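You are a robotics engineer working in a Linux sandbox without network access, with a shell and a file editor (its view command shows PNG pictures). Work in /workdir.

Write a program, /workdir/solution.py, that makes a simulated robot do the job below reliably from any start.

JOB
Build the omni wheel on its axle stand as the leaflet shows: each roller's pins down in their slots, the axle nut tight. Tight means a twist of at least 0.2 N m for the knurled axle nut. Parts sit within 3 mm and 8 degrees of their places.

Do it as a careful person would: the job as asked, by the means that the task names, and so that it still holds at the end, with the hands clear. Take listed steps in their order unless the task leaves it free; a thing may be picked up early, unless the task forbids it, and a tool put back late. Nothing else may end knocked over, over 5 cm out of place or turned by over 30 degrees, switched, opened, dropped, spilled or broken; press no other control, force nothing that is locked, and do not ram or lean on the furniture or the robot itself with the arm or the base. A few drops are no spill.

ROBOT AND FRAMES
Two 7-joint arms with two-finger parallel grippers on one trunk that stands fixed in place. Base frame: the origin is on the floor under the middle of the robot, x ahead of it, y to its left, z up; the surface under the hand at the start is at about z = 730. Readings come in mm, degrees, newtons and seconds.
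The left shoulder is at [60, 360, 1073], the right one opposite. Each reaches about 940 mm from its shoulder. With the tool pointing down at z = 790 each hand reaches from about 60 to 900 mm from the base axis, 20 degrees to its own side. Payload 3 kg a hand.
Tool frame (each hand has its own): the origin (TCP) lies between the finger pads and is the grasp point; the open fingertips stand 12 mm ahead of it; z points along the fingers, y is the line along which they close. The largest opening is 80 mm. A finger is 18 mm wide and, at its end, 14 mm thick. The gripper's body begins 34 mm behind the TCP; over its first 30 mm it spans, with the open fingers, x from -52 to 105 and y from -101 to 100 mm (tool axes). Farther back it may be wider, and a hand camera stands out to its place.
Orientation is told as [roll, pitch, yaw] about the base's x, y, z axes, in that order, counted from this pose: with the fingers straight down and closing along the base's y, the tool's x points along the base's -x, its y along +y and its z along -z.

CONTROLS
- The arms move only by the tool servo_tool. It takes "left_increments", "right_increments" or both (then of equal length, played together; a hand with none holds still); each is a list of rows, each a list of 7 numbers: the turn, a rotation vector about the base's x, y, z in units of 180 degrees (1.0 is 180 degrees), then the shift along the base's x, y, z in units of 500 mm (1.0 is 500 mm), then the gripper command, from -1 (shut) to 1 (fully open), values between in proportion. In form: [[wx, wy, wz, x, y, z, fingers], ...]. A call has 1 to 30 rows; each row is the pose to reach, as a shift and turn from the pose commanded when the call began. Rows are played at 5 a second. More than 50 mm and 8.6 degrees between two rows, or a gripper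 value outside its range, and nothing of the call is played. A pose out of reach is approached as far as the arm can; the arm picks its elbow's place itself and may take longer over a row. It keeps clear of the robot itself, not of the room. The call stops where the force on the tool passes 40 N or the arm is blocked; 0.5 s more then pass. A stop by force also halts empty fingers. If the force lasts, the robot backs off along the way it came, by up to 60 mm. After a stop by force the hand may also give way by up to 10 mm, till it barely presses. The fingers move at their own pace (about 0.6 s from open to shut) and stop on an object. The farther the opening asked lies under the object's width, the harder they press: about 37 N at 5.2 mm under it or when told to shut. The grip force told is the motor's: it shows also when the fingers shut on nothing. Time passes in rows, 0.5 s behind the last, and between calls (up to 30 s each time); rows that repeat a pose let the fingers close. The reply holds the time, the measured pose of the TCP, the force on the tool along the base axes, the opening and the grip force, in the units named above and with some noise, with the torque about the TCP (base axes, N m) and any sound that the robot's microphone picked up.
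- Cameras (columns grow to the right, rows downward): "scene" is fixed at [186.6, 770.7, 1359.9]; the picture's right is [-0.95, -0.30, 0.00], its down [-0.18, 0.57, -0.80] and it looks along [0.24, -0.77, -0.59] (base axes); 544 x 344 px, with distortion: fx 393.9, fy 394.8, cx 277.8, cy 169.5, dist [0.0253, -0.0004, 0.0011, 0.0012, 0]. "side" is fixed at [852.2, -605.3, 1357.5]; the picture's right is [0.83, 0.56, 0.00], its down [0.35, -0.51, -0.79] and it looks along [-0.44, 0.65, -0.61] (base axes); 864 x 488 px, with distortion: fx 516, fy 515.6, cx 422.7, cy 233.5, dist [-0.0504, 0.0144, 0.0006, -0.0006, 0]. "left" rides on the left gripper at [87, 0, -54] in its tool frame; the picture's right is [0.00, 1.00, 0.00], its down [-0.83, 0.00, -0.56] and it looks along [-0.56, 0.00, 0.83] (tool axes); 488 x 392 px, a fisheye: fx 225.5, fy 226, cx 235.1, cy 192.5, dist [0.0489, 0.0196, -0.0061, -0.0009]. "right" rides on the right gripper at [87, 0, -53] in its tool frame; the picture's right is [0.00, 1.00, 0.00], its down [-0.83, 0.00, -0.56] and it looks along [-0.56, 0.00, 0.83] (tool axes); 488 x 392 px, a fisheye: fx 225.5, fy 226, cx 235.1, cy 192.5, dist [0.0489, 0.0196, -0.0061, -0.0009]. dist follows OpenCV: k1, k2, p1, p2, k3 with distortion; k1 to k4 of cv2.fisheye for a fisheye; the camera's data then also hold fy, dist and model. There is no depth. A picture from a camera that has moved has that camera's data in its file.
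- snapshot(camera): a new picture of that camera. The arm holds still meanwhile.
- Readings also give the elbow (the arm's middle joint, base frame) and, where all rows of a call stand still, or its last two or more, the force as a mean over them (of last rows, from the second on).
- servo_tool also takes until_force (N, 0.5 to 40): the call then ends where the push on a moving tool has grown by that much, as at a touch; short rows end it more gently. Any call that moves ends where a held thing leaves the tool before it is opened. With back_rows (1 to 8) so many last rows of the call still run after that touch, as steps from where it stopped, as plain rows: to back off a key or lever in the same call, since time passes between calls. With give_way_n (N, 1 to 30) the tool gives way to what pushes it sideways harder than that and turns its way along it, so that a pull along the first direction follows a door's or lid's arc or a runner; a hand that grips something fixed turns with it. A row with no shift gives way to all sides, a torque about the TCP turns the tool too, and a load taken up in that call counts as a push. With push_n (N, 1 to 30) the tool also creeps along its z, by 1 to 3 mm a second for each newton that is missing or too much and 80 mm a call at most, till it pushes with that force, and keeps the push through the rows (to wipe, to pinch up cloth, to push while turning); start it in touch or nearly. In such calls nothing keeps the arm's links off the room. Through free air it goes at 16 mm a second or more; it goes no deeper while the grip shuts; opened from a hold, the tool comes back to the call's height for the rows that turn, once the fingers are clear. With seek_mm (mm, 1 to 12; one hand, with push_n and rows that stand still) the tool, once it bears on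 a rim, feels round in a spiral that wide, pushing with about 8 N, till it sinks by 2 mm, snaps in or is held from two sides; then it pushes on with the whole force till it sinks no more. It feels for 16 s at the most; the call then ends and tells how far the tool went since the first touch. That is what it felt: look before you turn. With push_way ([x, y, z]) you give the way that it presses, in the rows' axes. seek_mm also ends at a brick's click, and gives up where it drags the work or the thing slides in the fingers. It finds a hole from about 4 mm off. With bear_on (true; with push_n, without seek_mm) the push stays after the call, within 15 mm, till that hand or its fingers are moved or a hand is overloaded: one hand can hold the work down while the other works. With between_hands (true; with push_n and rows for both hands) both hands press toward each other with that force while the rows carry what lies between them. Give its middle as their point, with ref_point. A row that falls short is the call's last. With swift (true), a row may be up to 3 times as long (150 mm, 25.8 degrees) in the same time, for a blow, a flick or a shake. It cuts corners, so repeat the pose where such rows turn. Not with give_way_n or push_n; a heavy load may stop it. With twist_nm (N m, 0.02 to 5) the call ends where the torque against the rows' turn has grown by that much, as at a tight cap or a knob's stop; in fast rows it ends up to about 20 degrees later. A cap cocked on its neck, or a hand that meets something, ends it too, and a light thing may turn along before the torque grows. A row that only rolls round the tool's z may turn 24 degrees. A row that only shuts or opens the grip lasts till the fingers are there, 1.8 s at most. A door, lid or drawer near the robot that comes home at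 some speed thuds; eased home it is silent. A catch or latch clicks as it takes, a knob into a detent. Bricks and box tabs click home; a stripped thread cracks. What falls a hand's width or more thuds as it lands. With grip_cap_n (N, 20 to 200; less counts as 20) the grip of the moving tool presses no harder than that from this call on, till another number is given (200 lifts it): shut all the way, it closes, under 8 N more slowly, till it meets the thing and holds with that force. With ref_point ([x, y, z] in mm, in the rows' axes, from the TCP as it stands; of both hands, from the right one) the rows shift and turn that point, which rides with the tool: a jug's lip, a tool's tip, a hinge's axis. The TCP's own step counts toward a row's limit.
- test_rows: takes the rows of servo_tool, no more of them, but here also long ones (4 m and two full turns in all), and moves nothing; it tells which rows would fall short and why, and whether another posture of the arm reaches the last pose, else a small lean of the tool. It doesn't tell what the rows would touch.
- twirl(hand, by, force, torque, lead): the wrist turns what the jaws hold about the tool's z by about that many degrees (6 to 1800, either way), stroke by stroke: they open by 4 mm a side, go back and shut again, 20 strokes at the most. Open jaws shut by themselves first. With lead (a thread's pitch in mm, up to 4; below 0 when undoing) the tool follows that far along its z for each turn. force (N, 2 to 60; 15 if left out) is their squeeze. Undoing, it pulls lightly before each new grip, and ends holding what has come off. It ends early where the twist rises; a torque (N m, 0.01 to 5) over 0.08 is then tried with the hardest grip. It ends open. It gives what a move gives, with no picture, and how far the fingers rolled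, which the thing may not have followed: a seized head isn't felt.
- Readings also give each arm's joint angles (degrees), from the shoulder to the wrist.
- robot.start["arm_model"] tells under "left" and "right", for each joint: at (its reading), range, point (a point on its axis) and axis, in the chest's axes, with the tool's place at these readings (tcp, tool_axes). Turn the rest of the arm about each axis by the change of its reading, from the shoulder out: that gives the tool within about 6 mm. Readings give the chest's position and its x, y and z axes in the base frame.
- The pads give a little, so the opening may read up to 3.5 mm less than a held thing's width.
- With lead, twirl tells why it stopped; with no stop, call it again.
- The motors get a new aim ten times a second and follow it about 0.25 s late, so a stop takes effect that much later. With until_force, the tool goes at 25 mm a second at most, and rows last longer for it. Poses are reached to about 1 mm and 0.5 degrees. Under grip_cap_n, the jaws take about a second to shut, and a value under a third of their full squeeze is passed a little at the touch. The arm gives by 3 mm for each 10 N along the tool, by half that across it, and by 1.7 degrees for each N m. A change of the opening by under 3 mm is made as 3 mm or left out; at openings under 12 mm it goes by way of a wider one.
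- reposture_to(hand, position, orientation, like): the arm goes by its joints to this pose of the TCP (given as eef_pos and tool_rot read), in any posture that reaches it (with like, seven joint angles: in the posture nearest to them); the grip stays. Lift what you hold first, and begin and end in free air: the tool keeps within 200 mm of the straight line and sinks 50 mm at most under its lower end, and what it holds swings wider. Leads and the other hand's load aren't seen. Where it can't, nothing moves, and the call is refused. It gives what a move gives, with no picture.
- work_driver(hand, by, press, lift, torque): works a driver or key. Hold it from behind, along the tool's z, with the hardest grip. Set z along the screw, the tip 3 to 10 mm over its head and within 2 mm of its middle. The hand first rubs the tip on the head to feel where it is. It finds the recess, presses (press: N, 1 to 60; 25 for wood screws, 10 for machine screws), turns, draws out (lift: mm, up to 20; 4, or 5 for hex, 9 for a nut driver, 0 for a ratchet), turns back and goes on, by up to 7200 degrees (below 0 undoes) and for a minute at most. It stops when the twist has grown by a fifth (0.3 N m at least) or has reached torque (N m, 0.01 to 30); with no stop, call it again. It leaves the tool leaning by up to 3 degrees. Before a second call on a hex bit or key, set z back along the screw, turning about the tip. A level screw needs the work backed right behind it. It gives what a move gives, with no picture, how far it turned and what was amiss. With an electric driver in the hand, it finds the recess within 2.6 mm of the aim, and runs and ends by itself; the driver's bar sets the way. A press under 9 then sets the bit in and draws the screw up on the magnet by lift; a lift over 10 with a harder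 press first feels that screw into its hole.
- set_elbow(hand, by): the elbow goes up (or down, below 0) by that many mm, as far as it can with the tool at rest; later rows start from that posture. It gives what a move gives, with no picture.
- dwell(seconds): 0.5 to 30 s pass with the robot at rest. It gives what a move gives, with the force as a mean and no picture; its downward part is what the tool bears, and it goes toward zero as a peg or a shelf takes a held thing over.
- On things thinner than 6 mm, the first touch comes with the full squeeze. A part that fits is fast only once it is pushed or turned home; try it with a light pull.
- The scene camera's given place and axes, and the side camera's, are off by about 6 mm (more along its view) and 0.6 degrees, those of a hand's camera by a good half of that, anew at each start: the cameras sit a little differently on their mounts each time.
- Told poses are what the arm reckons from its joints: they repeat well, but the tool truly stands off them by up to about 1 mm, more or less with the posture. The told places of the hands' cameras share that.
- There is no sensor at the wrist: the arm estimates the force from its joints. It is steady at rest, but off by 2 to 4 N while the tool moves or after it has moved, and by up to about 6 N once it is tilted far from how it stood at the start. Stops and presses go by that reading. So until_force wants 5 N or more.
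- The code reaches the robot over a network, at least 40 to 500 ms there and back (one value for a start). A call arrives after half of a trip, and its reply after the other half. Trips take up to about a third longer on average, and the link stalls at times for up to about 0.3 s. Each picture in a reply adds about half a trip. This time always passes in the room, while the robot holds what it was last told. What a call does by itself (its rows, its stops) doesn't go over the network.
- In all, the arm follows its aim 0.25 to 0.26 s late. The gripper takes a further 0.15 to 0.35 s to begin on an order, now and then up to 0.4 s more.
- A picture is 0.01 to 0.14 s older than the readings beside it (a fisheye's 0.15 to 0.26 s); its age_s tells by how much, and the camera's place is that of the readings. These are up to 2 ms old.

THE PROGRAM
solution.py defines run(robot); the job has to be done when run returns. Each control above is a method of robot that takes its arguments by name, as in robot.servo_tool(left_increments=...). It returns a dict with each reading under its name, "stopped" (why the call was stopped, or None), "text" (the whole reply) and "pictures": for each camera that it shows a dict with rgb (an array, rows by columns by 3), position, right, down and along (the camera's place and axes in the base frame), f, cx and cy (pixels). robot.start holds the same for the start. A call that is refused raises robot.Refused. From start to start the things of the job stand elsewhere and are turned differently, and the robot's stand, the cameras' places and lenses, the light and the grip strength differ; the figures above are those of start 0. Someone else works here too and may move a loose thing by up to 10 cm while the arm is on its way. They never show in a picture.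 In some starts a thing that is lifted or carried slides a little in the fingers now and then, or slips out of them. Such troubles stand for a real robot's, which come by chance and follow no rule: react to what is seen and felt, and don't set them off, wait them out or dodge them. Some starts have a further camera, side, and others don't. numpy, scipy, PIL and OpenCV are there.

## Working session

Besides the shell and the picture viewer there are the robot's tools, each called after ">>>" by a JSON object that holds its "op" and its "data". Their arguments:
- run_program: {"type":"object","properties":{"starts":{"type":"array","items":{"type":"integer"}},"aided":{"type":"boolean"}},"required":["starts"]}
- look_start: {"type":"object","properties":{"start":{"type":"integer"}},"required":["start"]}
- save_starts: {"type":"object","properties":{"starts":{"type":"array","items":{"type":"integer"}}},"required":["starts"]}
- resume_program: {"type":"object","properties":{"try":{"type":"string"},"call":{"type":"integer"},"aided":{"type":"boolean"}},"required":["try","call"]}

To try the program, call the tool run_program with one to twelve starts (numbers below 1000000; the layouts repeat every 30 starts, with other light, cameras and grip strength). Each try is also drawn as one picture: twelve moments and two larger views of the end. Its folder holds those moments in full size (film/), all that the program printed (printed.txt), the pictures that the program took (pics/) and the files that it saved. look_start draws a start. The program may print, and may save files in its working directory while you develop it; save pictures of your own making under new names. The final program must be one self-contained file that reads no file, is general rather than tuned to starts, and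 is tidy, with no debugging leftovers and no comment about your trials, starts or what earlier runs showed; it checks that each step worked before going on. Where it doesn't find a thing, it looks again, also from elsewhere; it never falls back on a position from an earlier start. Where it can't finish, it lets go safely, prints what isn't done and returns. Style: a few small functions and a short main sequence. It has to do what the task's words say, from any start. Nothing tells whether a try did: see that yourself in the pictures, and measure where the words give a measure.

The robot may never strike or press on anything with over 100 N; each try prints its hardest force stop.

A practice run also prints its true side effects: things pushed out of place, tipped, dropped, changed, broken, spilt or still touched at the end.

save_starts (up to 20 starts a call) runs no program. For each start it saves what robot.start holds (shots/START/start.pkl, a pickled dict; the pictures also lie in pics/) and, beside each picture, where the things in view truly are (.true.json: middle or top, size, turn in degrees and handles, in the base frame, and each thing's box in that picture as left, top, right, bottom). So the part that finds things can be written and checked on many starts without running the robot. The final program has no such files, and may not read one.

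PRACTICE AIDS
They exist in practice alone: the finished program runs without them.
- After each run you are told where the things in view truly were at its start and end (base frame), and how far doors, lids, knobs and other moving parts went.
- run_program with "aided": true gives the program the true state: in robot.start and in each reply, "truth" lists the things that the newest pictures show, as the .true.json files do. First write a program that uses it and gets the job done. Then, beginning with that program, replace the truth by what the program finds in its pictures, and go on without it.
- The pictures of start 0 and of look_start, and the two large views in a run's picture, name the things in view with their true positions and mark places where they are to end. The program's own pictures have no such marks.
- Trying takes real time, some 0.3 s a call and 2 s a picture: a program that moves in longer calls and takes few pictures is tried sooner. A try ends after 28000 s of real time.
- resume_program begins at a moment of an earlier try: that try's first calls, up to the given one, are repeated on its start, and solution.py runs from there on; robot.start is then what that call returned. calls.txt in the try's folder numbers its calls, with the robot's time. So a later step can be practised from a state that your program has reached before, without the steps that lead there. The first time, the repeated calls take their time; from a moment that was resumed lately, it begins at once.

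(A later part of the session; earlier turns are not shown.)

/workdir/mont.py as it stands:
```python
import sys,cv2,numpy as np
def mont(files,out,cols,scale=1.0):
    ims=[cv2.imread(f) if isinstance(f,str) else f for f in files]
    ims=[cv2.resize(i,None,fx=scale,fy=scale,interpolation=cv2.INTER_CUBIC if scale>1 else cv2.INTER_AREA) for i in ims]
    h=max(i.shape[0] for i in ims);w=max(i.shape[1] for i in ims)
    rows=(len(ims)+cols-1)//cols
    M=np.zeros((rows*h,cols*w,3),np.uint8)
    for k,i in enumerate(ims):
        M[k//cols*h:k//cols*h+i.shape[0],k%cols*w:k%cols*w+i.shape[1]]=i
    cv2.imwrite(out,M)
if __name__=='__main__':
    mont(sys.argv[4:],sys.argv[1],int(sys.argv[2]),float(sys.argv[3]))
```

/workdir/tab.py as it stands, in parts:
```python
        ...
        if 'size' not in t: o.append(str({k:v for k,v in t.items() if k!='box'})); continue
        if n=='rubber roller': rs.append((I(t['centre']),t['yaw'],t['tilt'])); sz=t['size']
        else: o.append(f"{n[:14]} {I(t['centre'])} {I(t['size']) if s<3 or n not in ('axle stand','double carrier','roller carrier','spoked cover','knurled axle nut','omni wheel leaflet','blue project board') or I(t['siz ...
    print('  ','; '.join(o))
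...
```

```bash
cd /workdir; head -12 runs/007_start6/printed.txt; python3 -c "
import cv2,glob,pickle
from mont import mont
D=pickle.load(open('runs/007_start6/views.pkl','rb'))
print([(i,d['name'][:6]) for i,d in enumerate(D)])
mont([D[i]['pic']['rgb'][30:330,85:385,::-1] for i in (2,7,12,17,18,19,20,21,22,24,25,26)],'v/p0.jpg',4,1.6)
mont([D[i]['pic']['rgb'][220:360,135:335,::-1] for i in (27,28,29,30)],'v/p1.jpg',2,3.5)
"
```

```text
p [560.   79.2 800.7] e [-0.2  0.2 -0.2] F [ 2.5 -1.3  0.6] T [0.14, 0.16, -0.06] gap 0.0 gf 17.6 t 155.7
p [560.   79.3 800.7] e [-0.2  0.2 -0.2] F [ 2.6 -1.1  0.6] T [0.12, 0.18, -0.06] gap 19.8 gf 0.1 t 157.7
p [560.   79.2 800.7] e [-0.2  0.2 -0.2] F [ 2.5 -1.2  0.6] T [0.13, 0.17, -0.06] gap 30.1 gf 0.1 t 159.9
p [560.   79.2 800.7] e [-0.2  0.2 -0.2] F [ 2.6 -1.3  0.6] T [0.13, 0.18, -0.06] gap 49.9 gf 0.0 t 162.2
[540, 60, 790] 20 p [540.7  60.4 789.7] e [20.4  0.   0.1] F [ 2.5  3.1 -0.8] T [-0.38, 0.24, -0.19] gap 49.9 gf 0.1 t 164.0
[540, 60, 790] 20 p [539.   59.4 789.8] e [19.6  0.   0.1] F [ 1.8  1.3 -0.2] T [-0.08, 0.29, -0.2] gap 49.9 gf 0.1 t 165.0
[540, 60, 790] 20 p [539.9  59.9 789.7] e [20.2  0.   0.1] F [ 1.5 -0.5  0.4] T [0.13, 0.12, -0.15] gap 49.9 gf 0.2 t 166.0
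[540.5, 60, 790] 20 p [540.9  60.5 790.5] e [20.1  0.  -0.3] F [ 1.9  1.2 -0.1] T [-0.16, 0.27, -0.04] gap 49.9 gf 0.1 t 167.0
[540.5, 60, 790] 20 p [540.9  60.3 789.5] e [19.6  0.   0.2] F [ 2.7 -0.2  0.1] T [0.02, 0.15, -0.04] gap 49.9 gf 0.1 t 168.0
[540.5, 60, 790] 20 p [540.   59.8 791. ] e [20.1  0.   0.1] F [0.6 0.6 0.9] T [-0.03, 0.06, -0.1] gap 49.9 gf 0.0 t 168.9
[541, 60, 790] 20 p [540.9  60.2 789.6] e [20.1  0.  -0.4] F [ 0.7  0.6 -0.3] T [0.07, 0.2, -0.13] gap 49.9 gf 0.0 t 170.0
[541, 60, 790] 20 p [541.1  59.7 789.3] e [20.1  0.   0.2] F [1.7 1.2 0.1] T [-0.04, 0.27, -0.24] gap 49.9 gf 0.1 t 170.9
[(0, 'roller'), (1, 'roller'), (2, 'roller'), (3, 'spoked'), (4, 'spoked'), (5, 'spoked'), (6, 'spoked'), (7, 'spoked'), (8, 'double'), (9, 'double'), (10, 'double'), (11, 'double'), (12, 'double'), (13, 'axle s'), (14, 'axle s'), (15, 'axle s'), (16, 'axle s'), (17, 'axle s'), (18, 'axle s'), (19, 'axle s'), (20, 'axle s'), (21, 'axle s'), (22, 'knurle'), (23, 'knurle'), (24, 'rubber'), (25, 'rubber'), (26, 'rubber'), (27, 'rubber'), (28, 'rubber'), (29, 'rubber'), (30, 'rubber')]
```

View /workdir/v/p0.jpg

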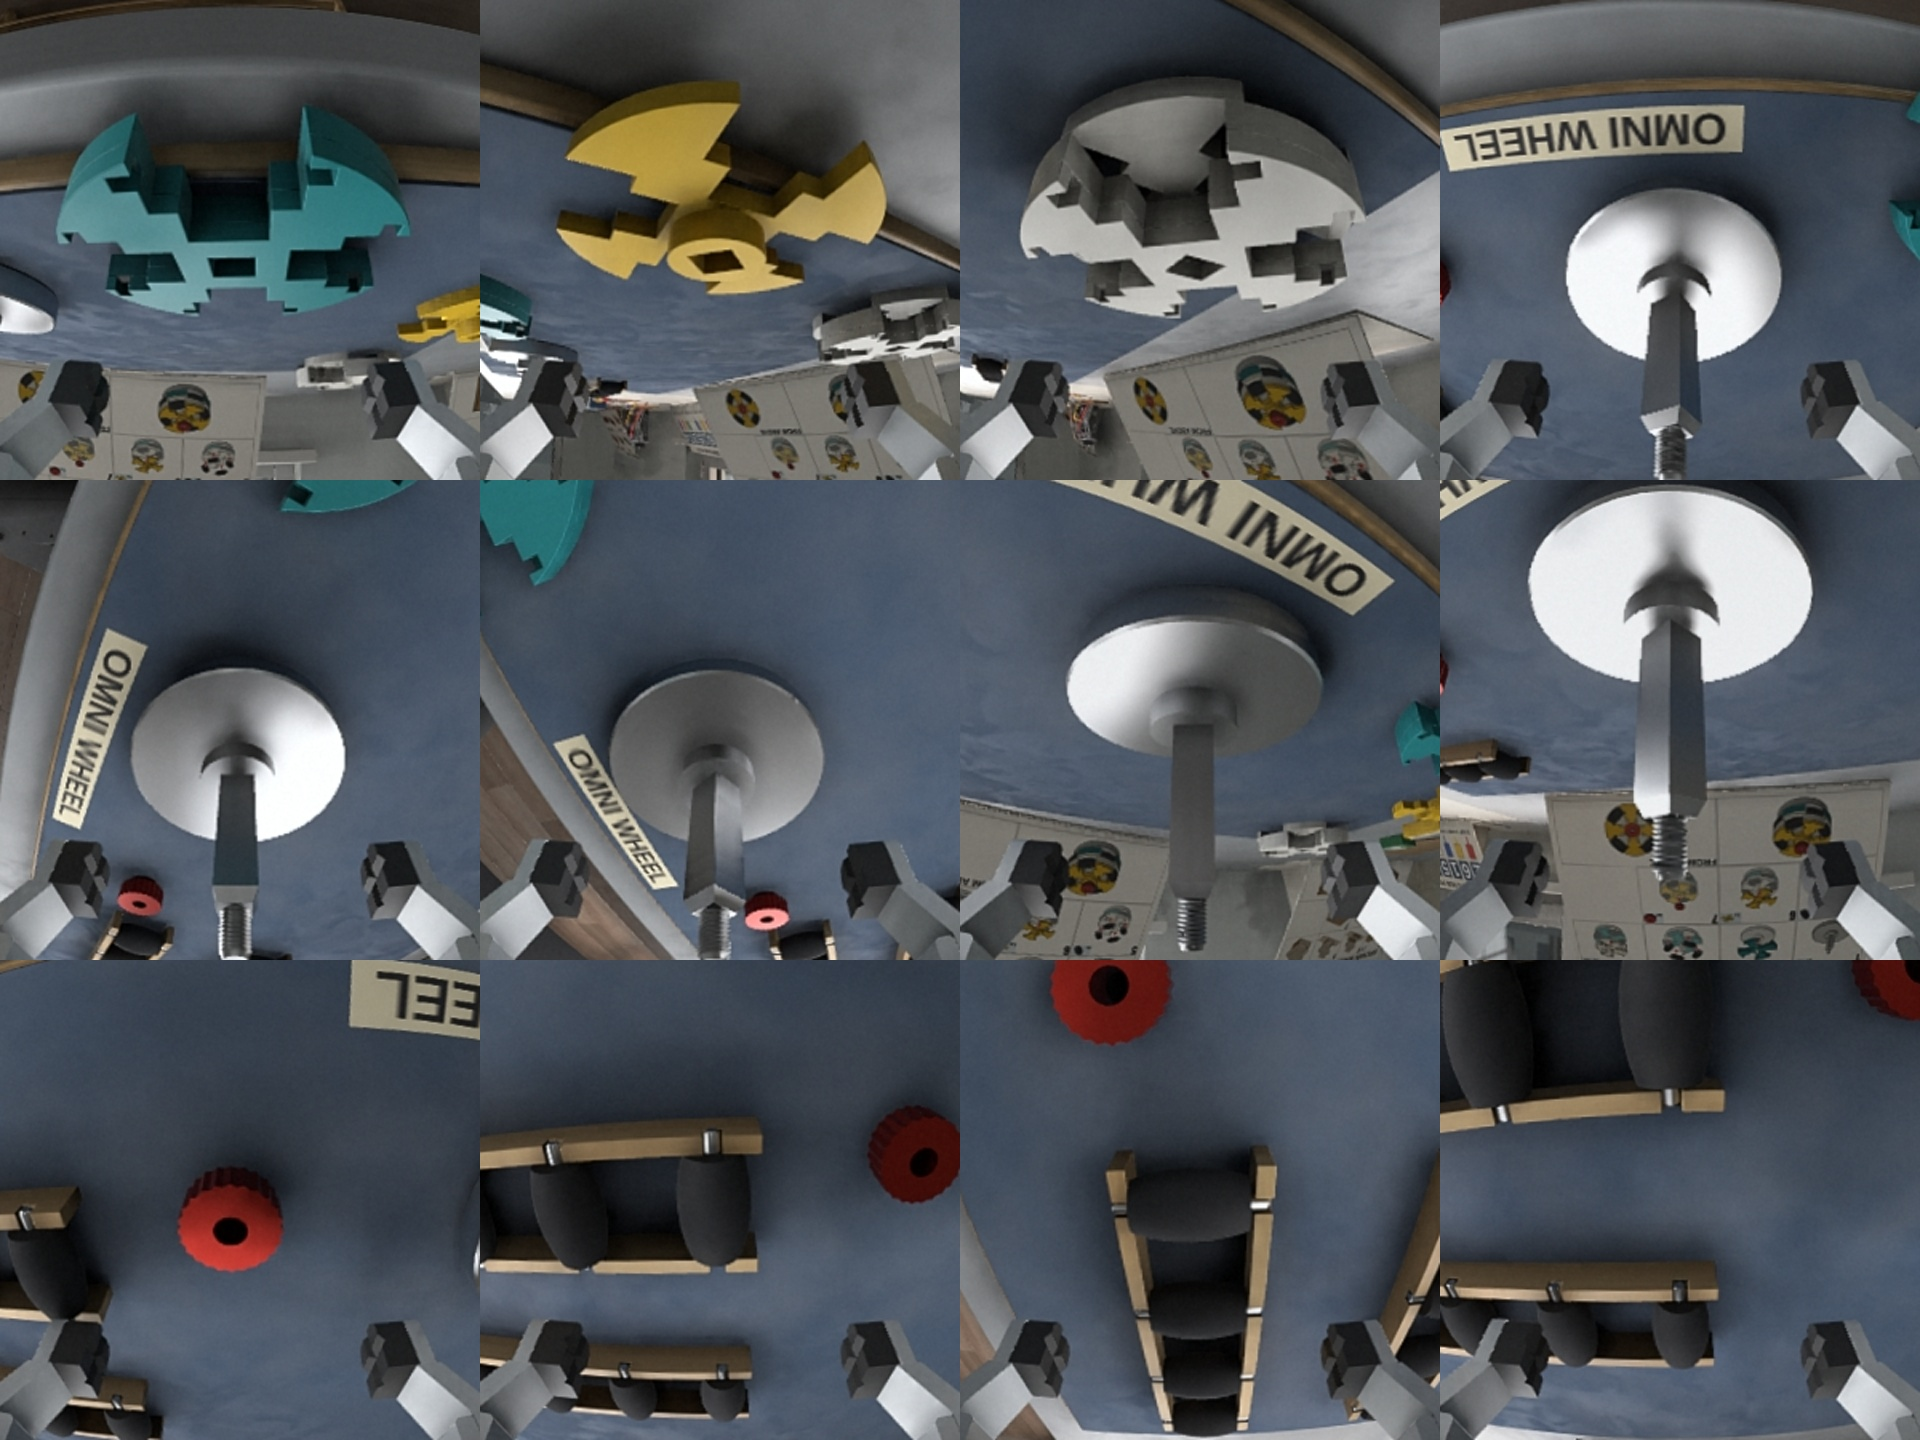

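View /workdir/v/p1.jpg

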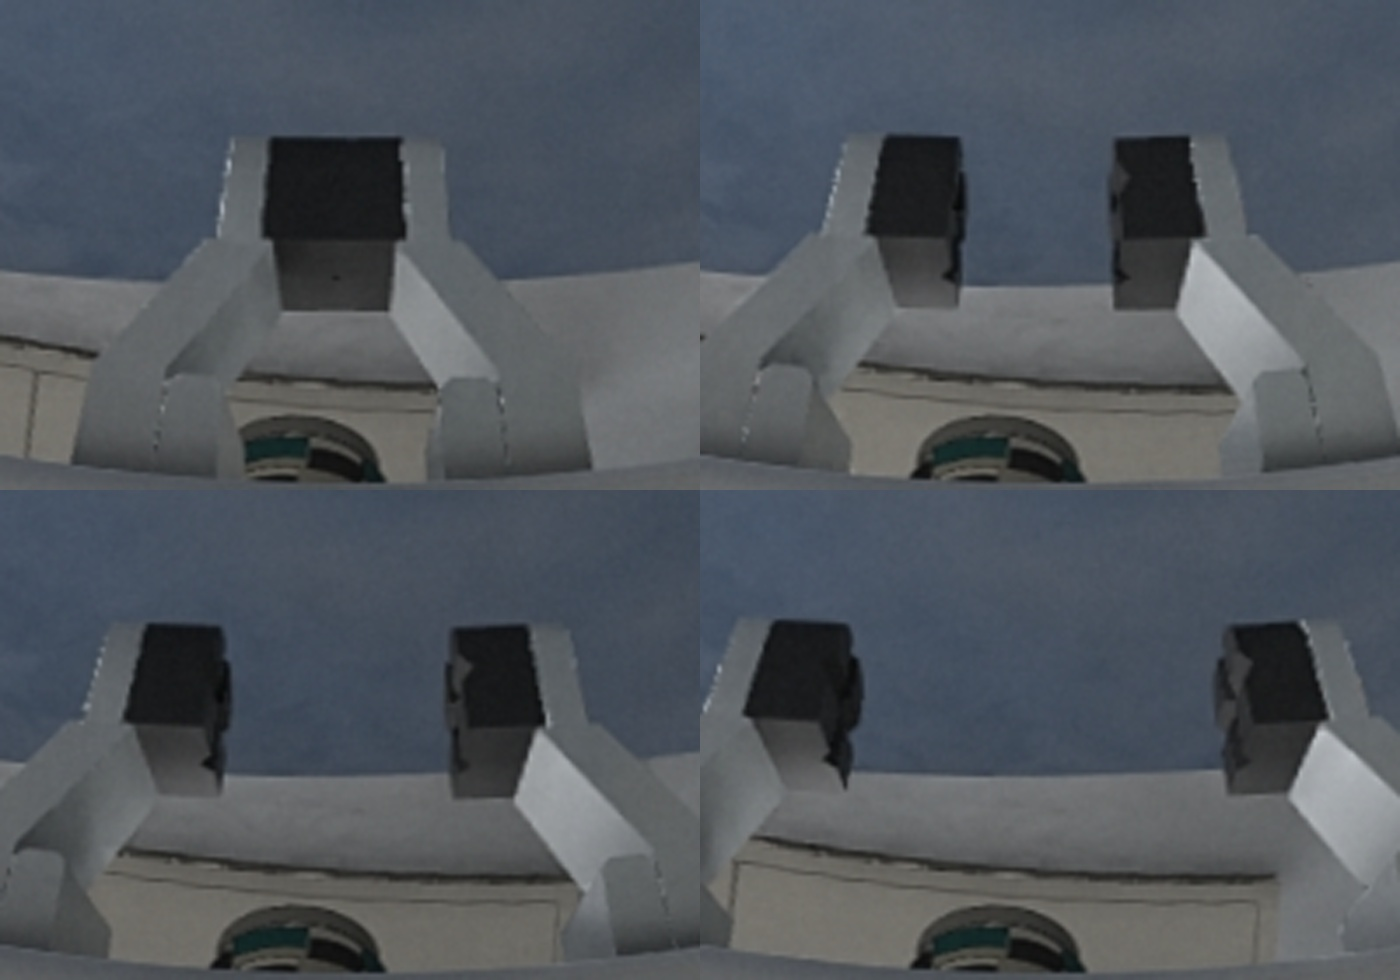

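```bash
cd /workdir; cat > geo.py <<'E'
import numpy as np, cv2, pickle
from scipy.spatial.transform import Rotation as Rot
def camera(pic,m=np.zeros(6)):
    A=np.array([pic['right'],pic['down'],pic['along']]).T
    return pic['position']+A@m[:3], A@Rot.from_rotvec(m[3:]).as_matrix()
def project(pic,P,m=np.zeros(6)):
    c,A=camera(pic,m); q=(P-c)@A
    r=np.hypot(q[...,0],q[...,1])+1e-9; t=np.arctan2(r,q[...,2]); k=pic['dist']; t2=t*t
    s=t*(1+t2*(k[0]+t2*(k[1]+t2*(k[2]+t2*k[3]))))/r
    return np.stack([pic['f']*q[...,0]*s+pic['cx'],pic['fy']*q[...,1]*s+pic['cy']],-1)
def ortho(pic,c,u,v,half,res,m=np.zeros(6),grid=10):
    a=np.arange(-half*res,half*res+1)/res
    P=np.array(c)+a[None,:,None]*np.array(u)-a[:,None,None]*np.array(v)
    uv=project(pic,P,m).astype(np.float32)
    im=cv2.remap(np.ascontiguousarray(pic['rgb'][...,::-1]),uv[...,0],uv[...,1],cv2.INTER_CUBIC)
    if grid:
        for i,x in enumerate(a):
            if abs(x/grid-round(x/grid))<1e-6:
                im[i,::4]=(0,0,255) if x==0 else (255,0,255); im[::4,i]=(0,0,255) if x==0 else (255,0,255)
    return im
def ax(y): y=np.radians(y); return np.array([np.cos(y),np.sin(y),0]),np.array([-np.sin(y),np.cos(y),0])
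E
python3 -c "
from geo import *
from mont import mont
D=pickle.load(open('runs/007_start6/views.pkl','rb'))
D5=pickle.load(open('runs/005_start6/views.pkl','rb'))
ims=[ortho(D5[0]['pic'],[383,133,756],*ax(3),55,6),ortho(D[4]['pic'],[475,275,748],*ax(5),55,6),ortho(D[9]['pic'],[620,236,763],*ax(43),55,6),
ortho(D[21]['pic'],[437,3,782],ax(-15)[1],[0,0,1],55,6),ortho(D[20]['pic'],[437,3,782],ax(30)[1],[0,0,1],55,6),ortho(D[25]['pic'],[453,-167,753],*ax(2),27.5,12,grid=5)]
mont(ims,'v/a.jpg',3)
"
```

```text
(no output)
```

View /workdir/v/a.jpg

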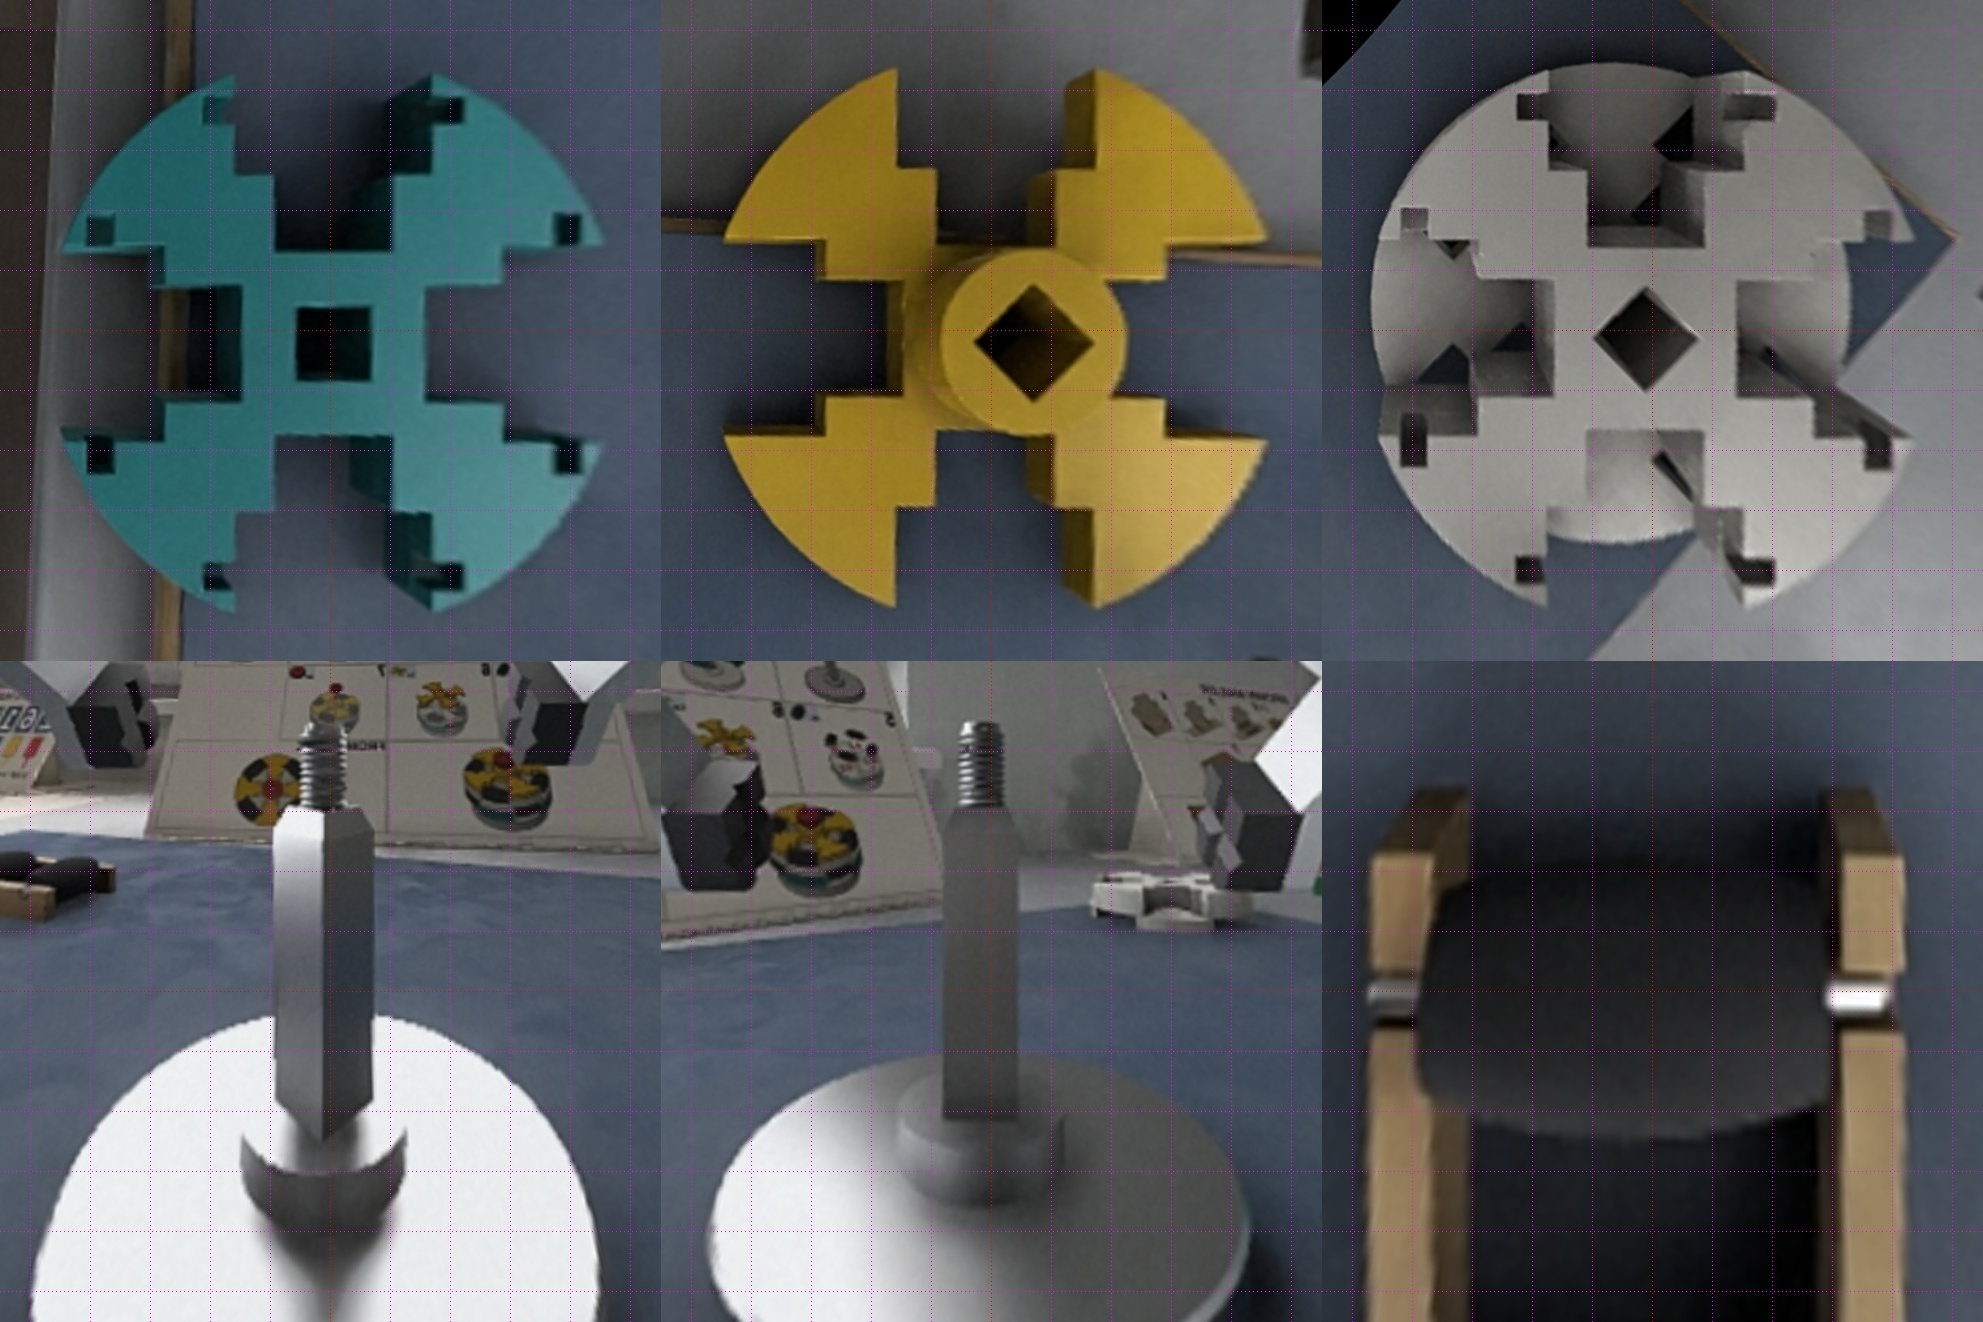

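```bash
cd /workdir; cat > fitdim.py <<'E'
from geo import *
from mont import mont
def rz(d): return Rot.from_euler('z',d,degrees=True).as_matrix()
def turn(poly,d): return np.array(poly)@rz(d)[:2,:2].T
def square(h): return np.array([(h,h),(-h,h),(-h,-h),(h,-h)],float)
def spokes(g,slots):
    R,w,s,fw,hub=g['R'],g['w'],g['s'],g['fw'],g['hub']
    side=[(hub,fw),(s,fw),(s,w)]
    if slots: side+=[(g['s0'],w),(g['s0'],g['sl']),(g['s1'],g['sl']),(g['s1'],w)]
    a0=np.arcsin(w/R); a=np.linspace(a0,np.pi/2-a0,20)
    q=np.vstack([side,np.c_[R*np.cos(a),R*np.sin(a)],np.array(side)[::-1,::-1]])
    return np.vstack([turn(q,90*k) for k in range(4)])
class Shape:
    def __init__(s,prisms=(),lathes=(),lines=(),counts=None):
        s.masks=[];segs=list(lines);s.lathes=[np.array(l,float) for l in lathes]
        for rings,z0,z1 in prisms:
            m=np.zeros((512,512),np.uint8); cv2.fillPoly(m,[np.int32(np.round((r*4+256)*16)) for r in rings],1,shift=4); s.masks.append((m,z0,z1))
            for r in rings:
                for o,a,b in zip(np.roll(r,1,0),r,np.roll(r,-1,0)):
                    segs+=[((*a,z),(*b,z)) for z in (z0,z1)]
                    if (a-o)@(b-a)<.8*np.linalg.norm(a-o)*np.linalg.norm(b-a): segs.append(((*a,z0),(*a,z1)))
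        for l in s.lathes:
            for o,a,b in zip(l,l[1:],l[2:]):
                if (a-o)@(b-a)<.8*np.linalg.norm(a-o)*np.linalg.norm(b-a):
                    t=np.linspace(0,2*np.pi,121 if a[0]>20 else 41 if a[0]>5.5 else 17); c=np.c_[a[0]*np.cos(t),a[0]*np.sin(t),0*t+a[1]]; c[:,:2]/=np.cos(t[1]/2); segs+=list(zip(c,c[1:]))
        segs=np.array(segs,float);L=np.linalg.norm(segs[:,1]-segs[:,0],axis=1)
        s.counts=counts if counts is not None else (np.maximum(1,np.round(L/2)).astype(int),[np.maximum(1,np.round(np.abs(np.diff(l[:,1]))/1.5)).astype(int) for l in s.lathes])
        s.P=np.vstack([a+(b-a)*((np.arange(n)+.5)/n)[:,None] for (a,b),n in zip(segs,s.counts[0])])
        s.T=np.repeat((segs[:,1]-segs[:,0])/L[:,None],s.counts[0],0)
    def inside(s,P):
        ij=np.clip(np.round(P[...,:2]*4+256),0,511).astype(int);z=P[...,2];o=np.zeros(z.shape,bool)
        for m,z0,z1 in s.masks: o|=(m[ij[...,1],ij[...,0]]>0)&(z>z0)&(z<z1)
        for l in s.lathes: o|=np.hypot(P[...,0],P[...,1])<np.interp(z,l[:,1],l[:,0],0,0)-.1
        return o
    def edges(s,eye,vis=True):
        P,T=[s.P],[s.T];ok=[]
        if vis:
            u=np.cross(s.T,[0,0,1]);v=np.linalg.norm(u,axis=1)<.1;u[v]=[1,0,0];u/=np.linalg.norm(u,axis=1)[:,None];v=np.cross(s.T,u)
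            a=(np.arange(8)+.5)*np.pi/4
            ok=[s.inside(s.P[:,None]+.9*(u[:,None]*np.cos(a)[:,None]+v[:,None]*np.sin(a)[:,None])).sum(1)!=4]
        d=np.hypot(*eye[:2]);ph=np.arctan2(eye[1],eye[0])
        for l,cn in zip(s.lathes,s.counts[1]):
            for a,b,n in zip(l,l[1:],cn):
                if b[1]-a[1]<.2: continue
                r,z=(a+(b-a)*((np.arange(n)+.5)/n)[:,None]).T;k=(b[0]-a[0])/(b[1]-a[1])
                c=(r+k*(eye[2]-z))/d
                for sg in(-1,1):
                    t=ph+sg*np.arccos(np.clip(c,-1,1));P.append(np.c_[r*np.cos(t),r*np.sin(t),z]);T.append(np.c_[k*np.cos(t),k*np.sin(t),1+0*t]);ok.append(abs(c)<1)
        P=np.vstack(P);T=np.vstack(T)
        if not vis: return P
        ray=eye-P;ray/=np.linalg.norm(ray,axis=1)[:,None]
        hid=s.inside(P[:,None]+ray[:,None]*np.geomspace(1.2,100,50)[:,None]).any(1)
        return P,T,np.concatenate(ok)&~hid
def build(n,g,counts=None):
    h=square(g['hole'])
    if n=='roller carrier': return Shape([([spokes(g,0),h],0,g['th']-g['sd']),([spokes(g,1),h],g['th']-g['sd'],g['th'])],counts=counts)
    if n=='double carrier': return Shape([([spokes(g,0),h],0,g['dl']),([turn(spokes(g,0),45),h],g['dl'],g['dh']-g['sd']),([turn(spokes(g,1),45),h],g['dh']-g['sd'],g['dh'])],counts=counts)
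    t=np.linspace(0,2*np.pi,40,endpoint=False);circ=np.c_[np.cos(t),np.sin(t)]
    if n=='spoked cover': return Shape([([turn(spokes(g,0),45),h],0,g['cl']),([circ*g['cr'],h],g['cl'],g['ch'])],counts=counts)
    if n=='axle stand':
        q=square(g['sq']);q2=square(g['sq2'])
        return Shape([([q],g['z2'],g['z3'])],[[(0,0),(g['br'],0),(g['br'],g['z1']-.1),(g['br2'],g['z1']),(g['r2'],g['z1']),(g['r2'],g['z2']),(g['tr'],g['z2']),(g['tr'],g['z5']),(0,g['z5'])][:2]+[(g['br2'],g['z1']),(g['r2'],g['z1']),(g['r2'],g['z2']),(g['tr'],g['z2']),(g['tr'],g['z5']),(0,g['z5'])]],[((*a,g['z3']),(*b,g['z4'])) for a,b in zip(q,q2)],counts=counts)
    if n=='knurled axle nut': return Shape([([circ*g['nr'],circ[::2]*g['nh']],0,g['nt'])],counts=counts)
    if n=='rubber roller':
        z=np.linspace(-1,1,17);r=g['rr']-(g['rr']-g['re'])*z*z
        return Shape([],[[(0,-g['pl']),(g['pr'],-g['pl']),(g['pr'],-g['rl']),*zip(r,z*g['rl']),(g['pr'],g['rl']),(g['pr'],g['pl']),(0,g['pl'])]],counts=counts)
G=dict(R=48.5,w=16.6,s=28.5,fw=9.8,hub=15.3,s0=36.6,s1=41.4,sl=21.8,hole=6.3,th=14,sd=5,dl=7,dh=21,cl=7,cr=14,ch=16,sq=6,sq2=4,z1=12,z2=20,z3=66,z4=70,z5=86,br=42,br2=41.5,r2=13.5,tr=3.8,nr=12.8,nh=4.2,nt=15,rr=10,re=7.3,rl=16,pr=2,pl=21.5)
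def find(pic,uv,nr,rng):
    im=cv2.GaussianBlur(pic['rgb'].astype(np.float32),(0,0),.5)
    o=np.arange(-rng-1,rng+1.01,.5);S=(uv[:,None]+nr[:,None]*o[:,None]).astype(np.float32)
    tg=nr[:,::-1]*[1,-1]
    v=sum(cv2.remap(im,S+np.float32(k*tg[:,None]),None,cv2.INTER_CUBIC) for k in(-1,0,1))/3
    g=np.linalg.norm(v[:,2:]-v[:,:-2],axis=2);o=o[1:-1]
    pk=(g[:,1:-1]>=g[:,2:])&(g[:,1:-1]>g[:,:-2])
    sc=pk*g[:,1:-1]*np.exp(-(o[1:-1]/rng)**2*1.5);i=sc.argmax(1)+1;k=np.arange(len(i))
    a,b,c=g[k,i-1],g[k,i],g[k,i+1]
    return o[i]+.5*np.clip((a-c)/(2*(a-2*b+c)-1e-6),-1,1),b*(sc.max(1)>0)
if __name__=='__main__':
    D=pickle.load(open('runs/007_start6/views.pkl','rb'))[:27]
    D5=pickle.load(open('runs/005_start6/views.pkl','rb'));D+=D5[:5]+[D5[i] for i in(10,11,17,18,24,25)]
    names=sorted({d['name'] for d in D});pose={}
    for d in D:
        t=d['t'];pose[d['name']]=np.r_[t['centre'][:2],742,0,0,np.radians(t['yaw'])]
    pose['rubber roller']=np.r_[453,-167,753,0,np.pi/2,np.radians(2)]
    keys=list(G);x=np.r_[np.zeros(6),np.concatenate([pose[n] for n in names]),[G[k] for k in keys]].astype(float);x0=x.copy()
    sig=np.r_[[4]*3,[.008]*3,[2,2,1,.01,.01,.03]*6,[1]*len(keys)]
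    for k in('R','br','th','z5','z4','pl'): sig[42+keys.index(k)]=.2
    cnt={n:build(n,G).counts for n in names}
    def unp(x):
        g=dict(zip(keys,x[42:]));return x[:6],{n:(x[6+6*i:9+6*i],Rot.from_euler('xyz',x[9+6*i:12+6*i]).as_matrix(),build(n,g,cnt[n])) for i,n in enumerate(names)}
    for it,rng in enumerate([8,6,4,3,3,2,2,2]):
        m,O=unp(x);obs=[]
        for d in D:
            p,R,S=O[d['name']];eye=(camera(d['pic'],m)[0]-p)@R
            P,T,ok=S.edges(eye);uv=project(d['pic'],P@R.T+p,m);t=project(d['pic'],(P+.1*T)@R.T+p,m)-uv
            ok&=(uv[:,1]>5)&(uv[:,1]<np.where(abs(uv[:,0]-232)<70,340,250))&(abs(uv[:,0]-235)<200)
            nr=t[:,::-1]*[1,-1];nr/=np.linalg.norm(nr,axis=1)[:,None]+1e-9
            off,st=find(d['pic'],uv[ok],nr[ok],rng);obs.append((ok,nr[ok],uv[ok]+off[:,None]*nr[ok],st,eye))
        def res(x):
            m,O=unp(x);return np.concatenate([((project(d['pic'],O[d['name']][2].edges(o[4],False)[o[0]]@O[d['name']][1].T+O[d['name']][0],m)-o[2])*o[1]).sum(1) for d,o in zip(D,obs)])
        r=res(x);nf=42 if it<2 else len(x);J=np.zeros((len(r),len(x)))
        for i in range(nf):
            e=np.zeros(len(x));e[i]=1e-4;J[:,i]=(res(x+e)-r)/1e-4
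        st=np.concatenate([o[3] for o in obs]);dx=np.zeros(len(x))
        for k in range(10):
            w=np.clip((st-5)/20,0,1)/(1+((r+J@dx)/(rng/5))**2)**2
            dx=-np.linalg.solve(J.T@(J*w[:,None])+np.diag(1/sig**2),J.T@(w*r)+(x-x0)/sig**2)
        x+=dx;print(it,np.median(abs(r+J@dx)[st>20]),x[:3].round(2),np.degrees(x[3:6]).round(2))
    for i,n in enumerate(names): print(n,x[6+6*i:9+6*i].round(2),np.degrees(x[9+6*i:12+6*i]).round(2))
    print({k:round(float(v),2) for k,v in zip(keys,x[42:])})
    m,O=unp(x);ims=[]
    print([round(float(np.median(abs(a[o[3]>20]))),2) for a,o in zip(np.split(r+J@dx,np.cumsum([len(o[3]) for o in obs])[:-1]),obs)])
    for i in (2,7,9,17,22,25):
        d=D[i];o=obs[i];p,R,S=O[d['name']];uv=project(d['pic'],S.edges(o[4],False)[o[0]]@R.T+p,m)
        c=((uv.min(0)+uv.max(0))/2);sc=620/(np.ptp(uv,axis=0).max()+20);M=np.array([[sc,0,320-sc*c[0]],[0,sc,320-sc*c[1]]])
        im=cv2.warpAffine(d['pic']['rgb'][...,::-1].copy(),M,(640,640),flags=cv2.INTER_CUBIC)
        for q in uv*sc+M[:,2]: cv2.circle(im,tuple(np.int32(np.round(q))),1,(0,255,0) if i==22 else (0,0,255),-1)
        ims.append(im)
    mont(ims,'v/a.jpg',3)
E
time python3 fitdim.py
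```

```text
0 0.4403405683805577 [ 1.72  0.27 -0.35] [ 0.33  0.09 -0.1 ]
1 0.36675288110170223 [ 1.74  0.27 -0.29] [ 0.33  0.11 -0.15]
2 0.26244935106395717 [ 1.76  0.09 -1.08] [ 0.25  0.11 -0.17]
3 0.2529635685856349 [ 1.76  0.06 -1.05] [ 0.24  0.11 -0.17]
4 0.25286154298082625 [ 1.77  0.06 -1.07] [ 0.24  0.1  -0.16]
5 0.24394053497667983 [ 1.79  0.06 -1.  ] [ 0.24  0.09 -0.14]
6 0.23899712047800128 [ 1.79  0.06 -0.98] [ 0.24  0.09 -0.13]
7 0.23922985197136762 [ 1.79  0.06 -0.98] [ 0.24  0.09 -0.13]
axle stand [437.77   3.34 741.73] [-7.0000e-02  2.3000e-01  1.1995e+02]
double carrier [620.59 236.24 741.12] [ 4.0000e-02 -8.0000e-02  1.7788e+02]
knurled axle nut [ 436.94 -110.86  741.57] [5.0e-02 2.0e-02 1.5e+02]
roller carrier [383.74 132.73 740.91] [-0.03  0.08  3.15]
rubber roller [ 453.   -166.89  752.22] [6.00e-02 9.01e+01 1.49e+00]
spoked cover [475.36 275.76 740.93] [ 0.07  0.1  49.87]
{'R': 48.83, 'w': 16.77, 's': 28.64, 'fw': 10.03, 'hub': 15.55, 's0': 37.22, 's1': 41.92, 'sl': 22.13, 'hole': 6.38, 'th': 13.84, 'sd': 5.24, 'dl': 6.83, 'dh': 20.81, 'cl': 6.75, 'cr': 14.02, 'ch': 15.78, 'sq': 5.97, 'sq2': 4.66, 'z1': 11.46, 'z2': 20.7, 'z3': 67.05, 'z4': 70.01, 'z5': 85.95, 'br': 41.86, 'br2': 41.99, 'r2': 13.83, 'tr': 4.04, 'nr': 12.74, 'nh': 4.28, 'nt': 14.57, 'rr': 10.18, 're': 7.52, 'rl': 16.0, 'pr': 1.84, 'pl': 21.45}
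[0.16, 0.2, 0.26, 0.12, 0.34, 0.28, 0.24, 0.2, 0.23, 0.25, 0.21, 0.33, 0.18, 0.26, 0.25, 0.25, 0.27, 0.3, 0.33, 0.73, 0.55, 0.4, 0.21, 0.21, 0.12, 0.45, 0.27, 0.18, 0.22, 0.3, 0.32, 0.16, 0.3, 0.14, 0.26, 0.17, 0.28, 0.31]
real	0m23.513s
user	0m24.772s
sys	0m0.207s
```

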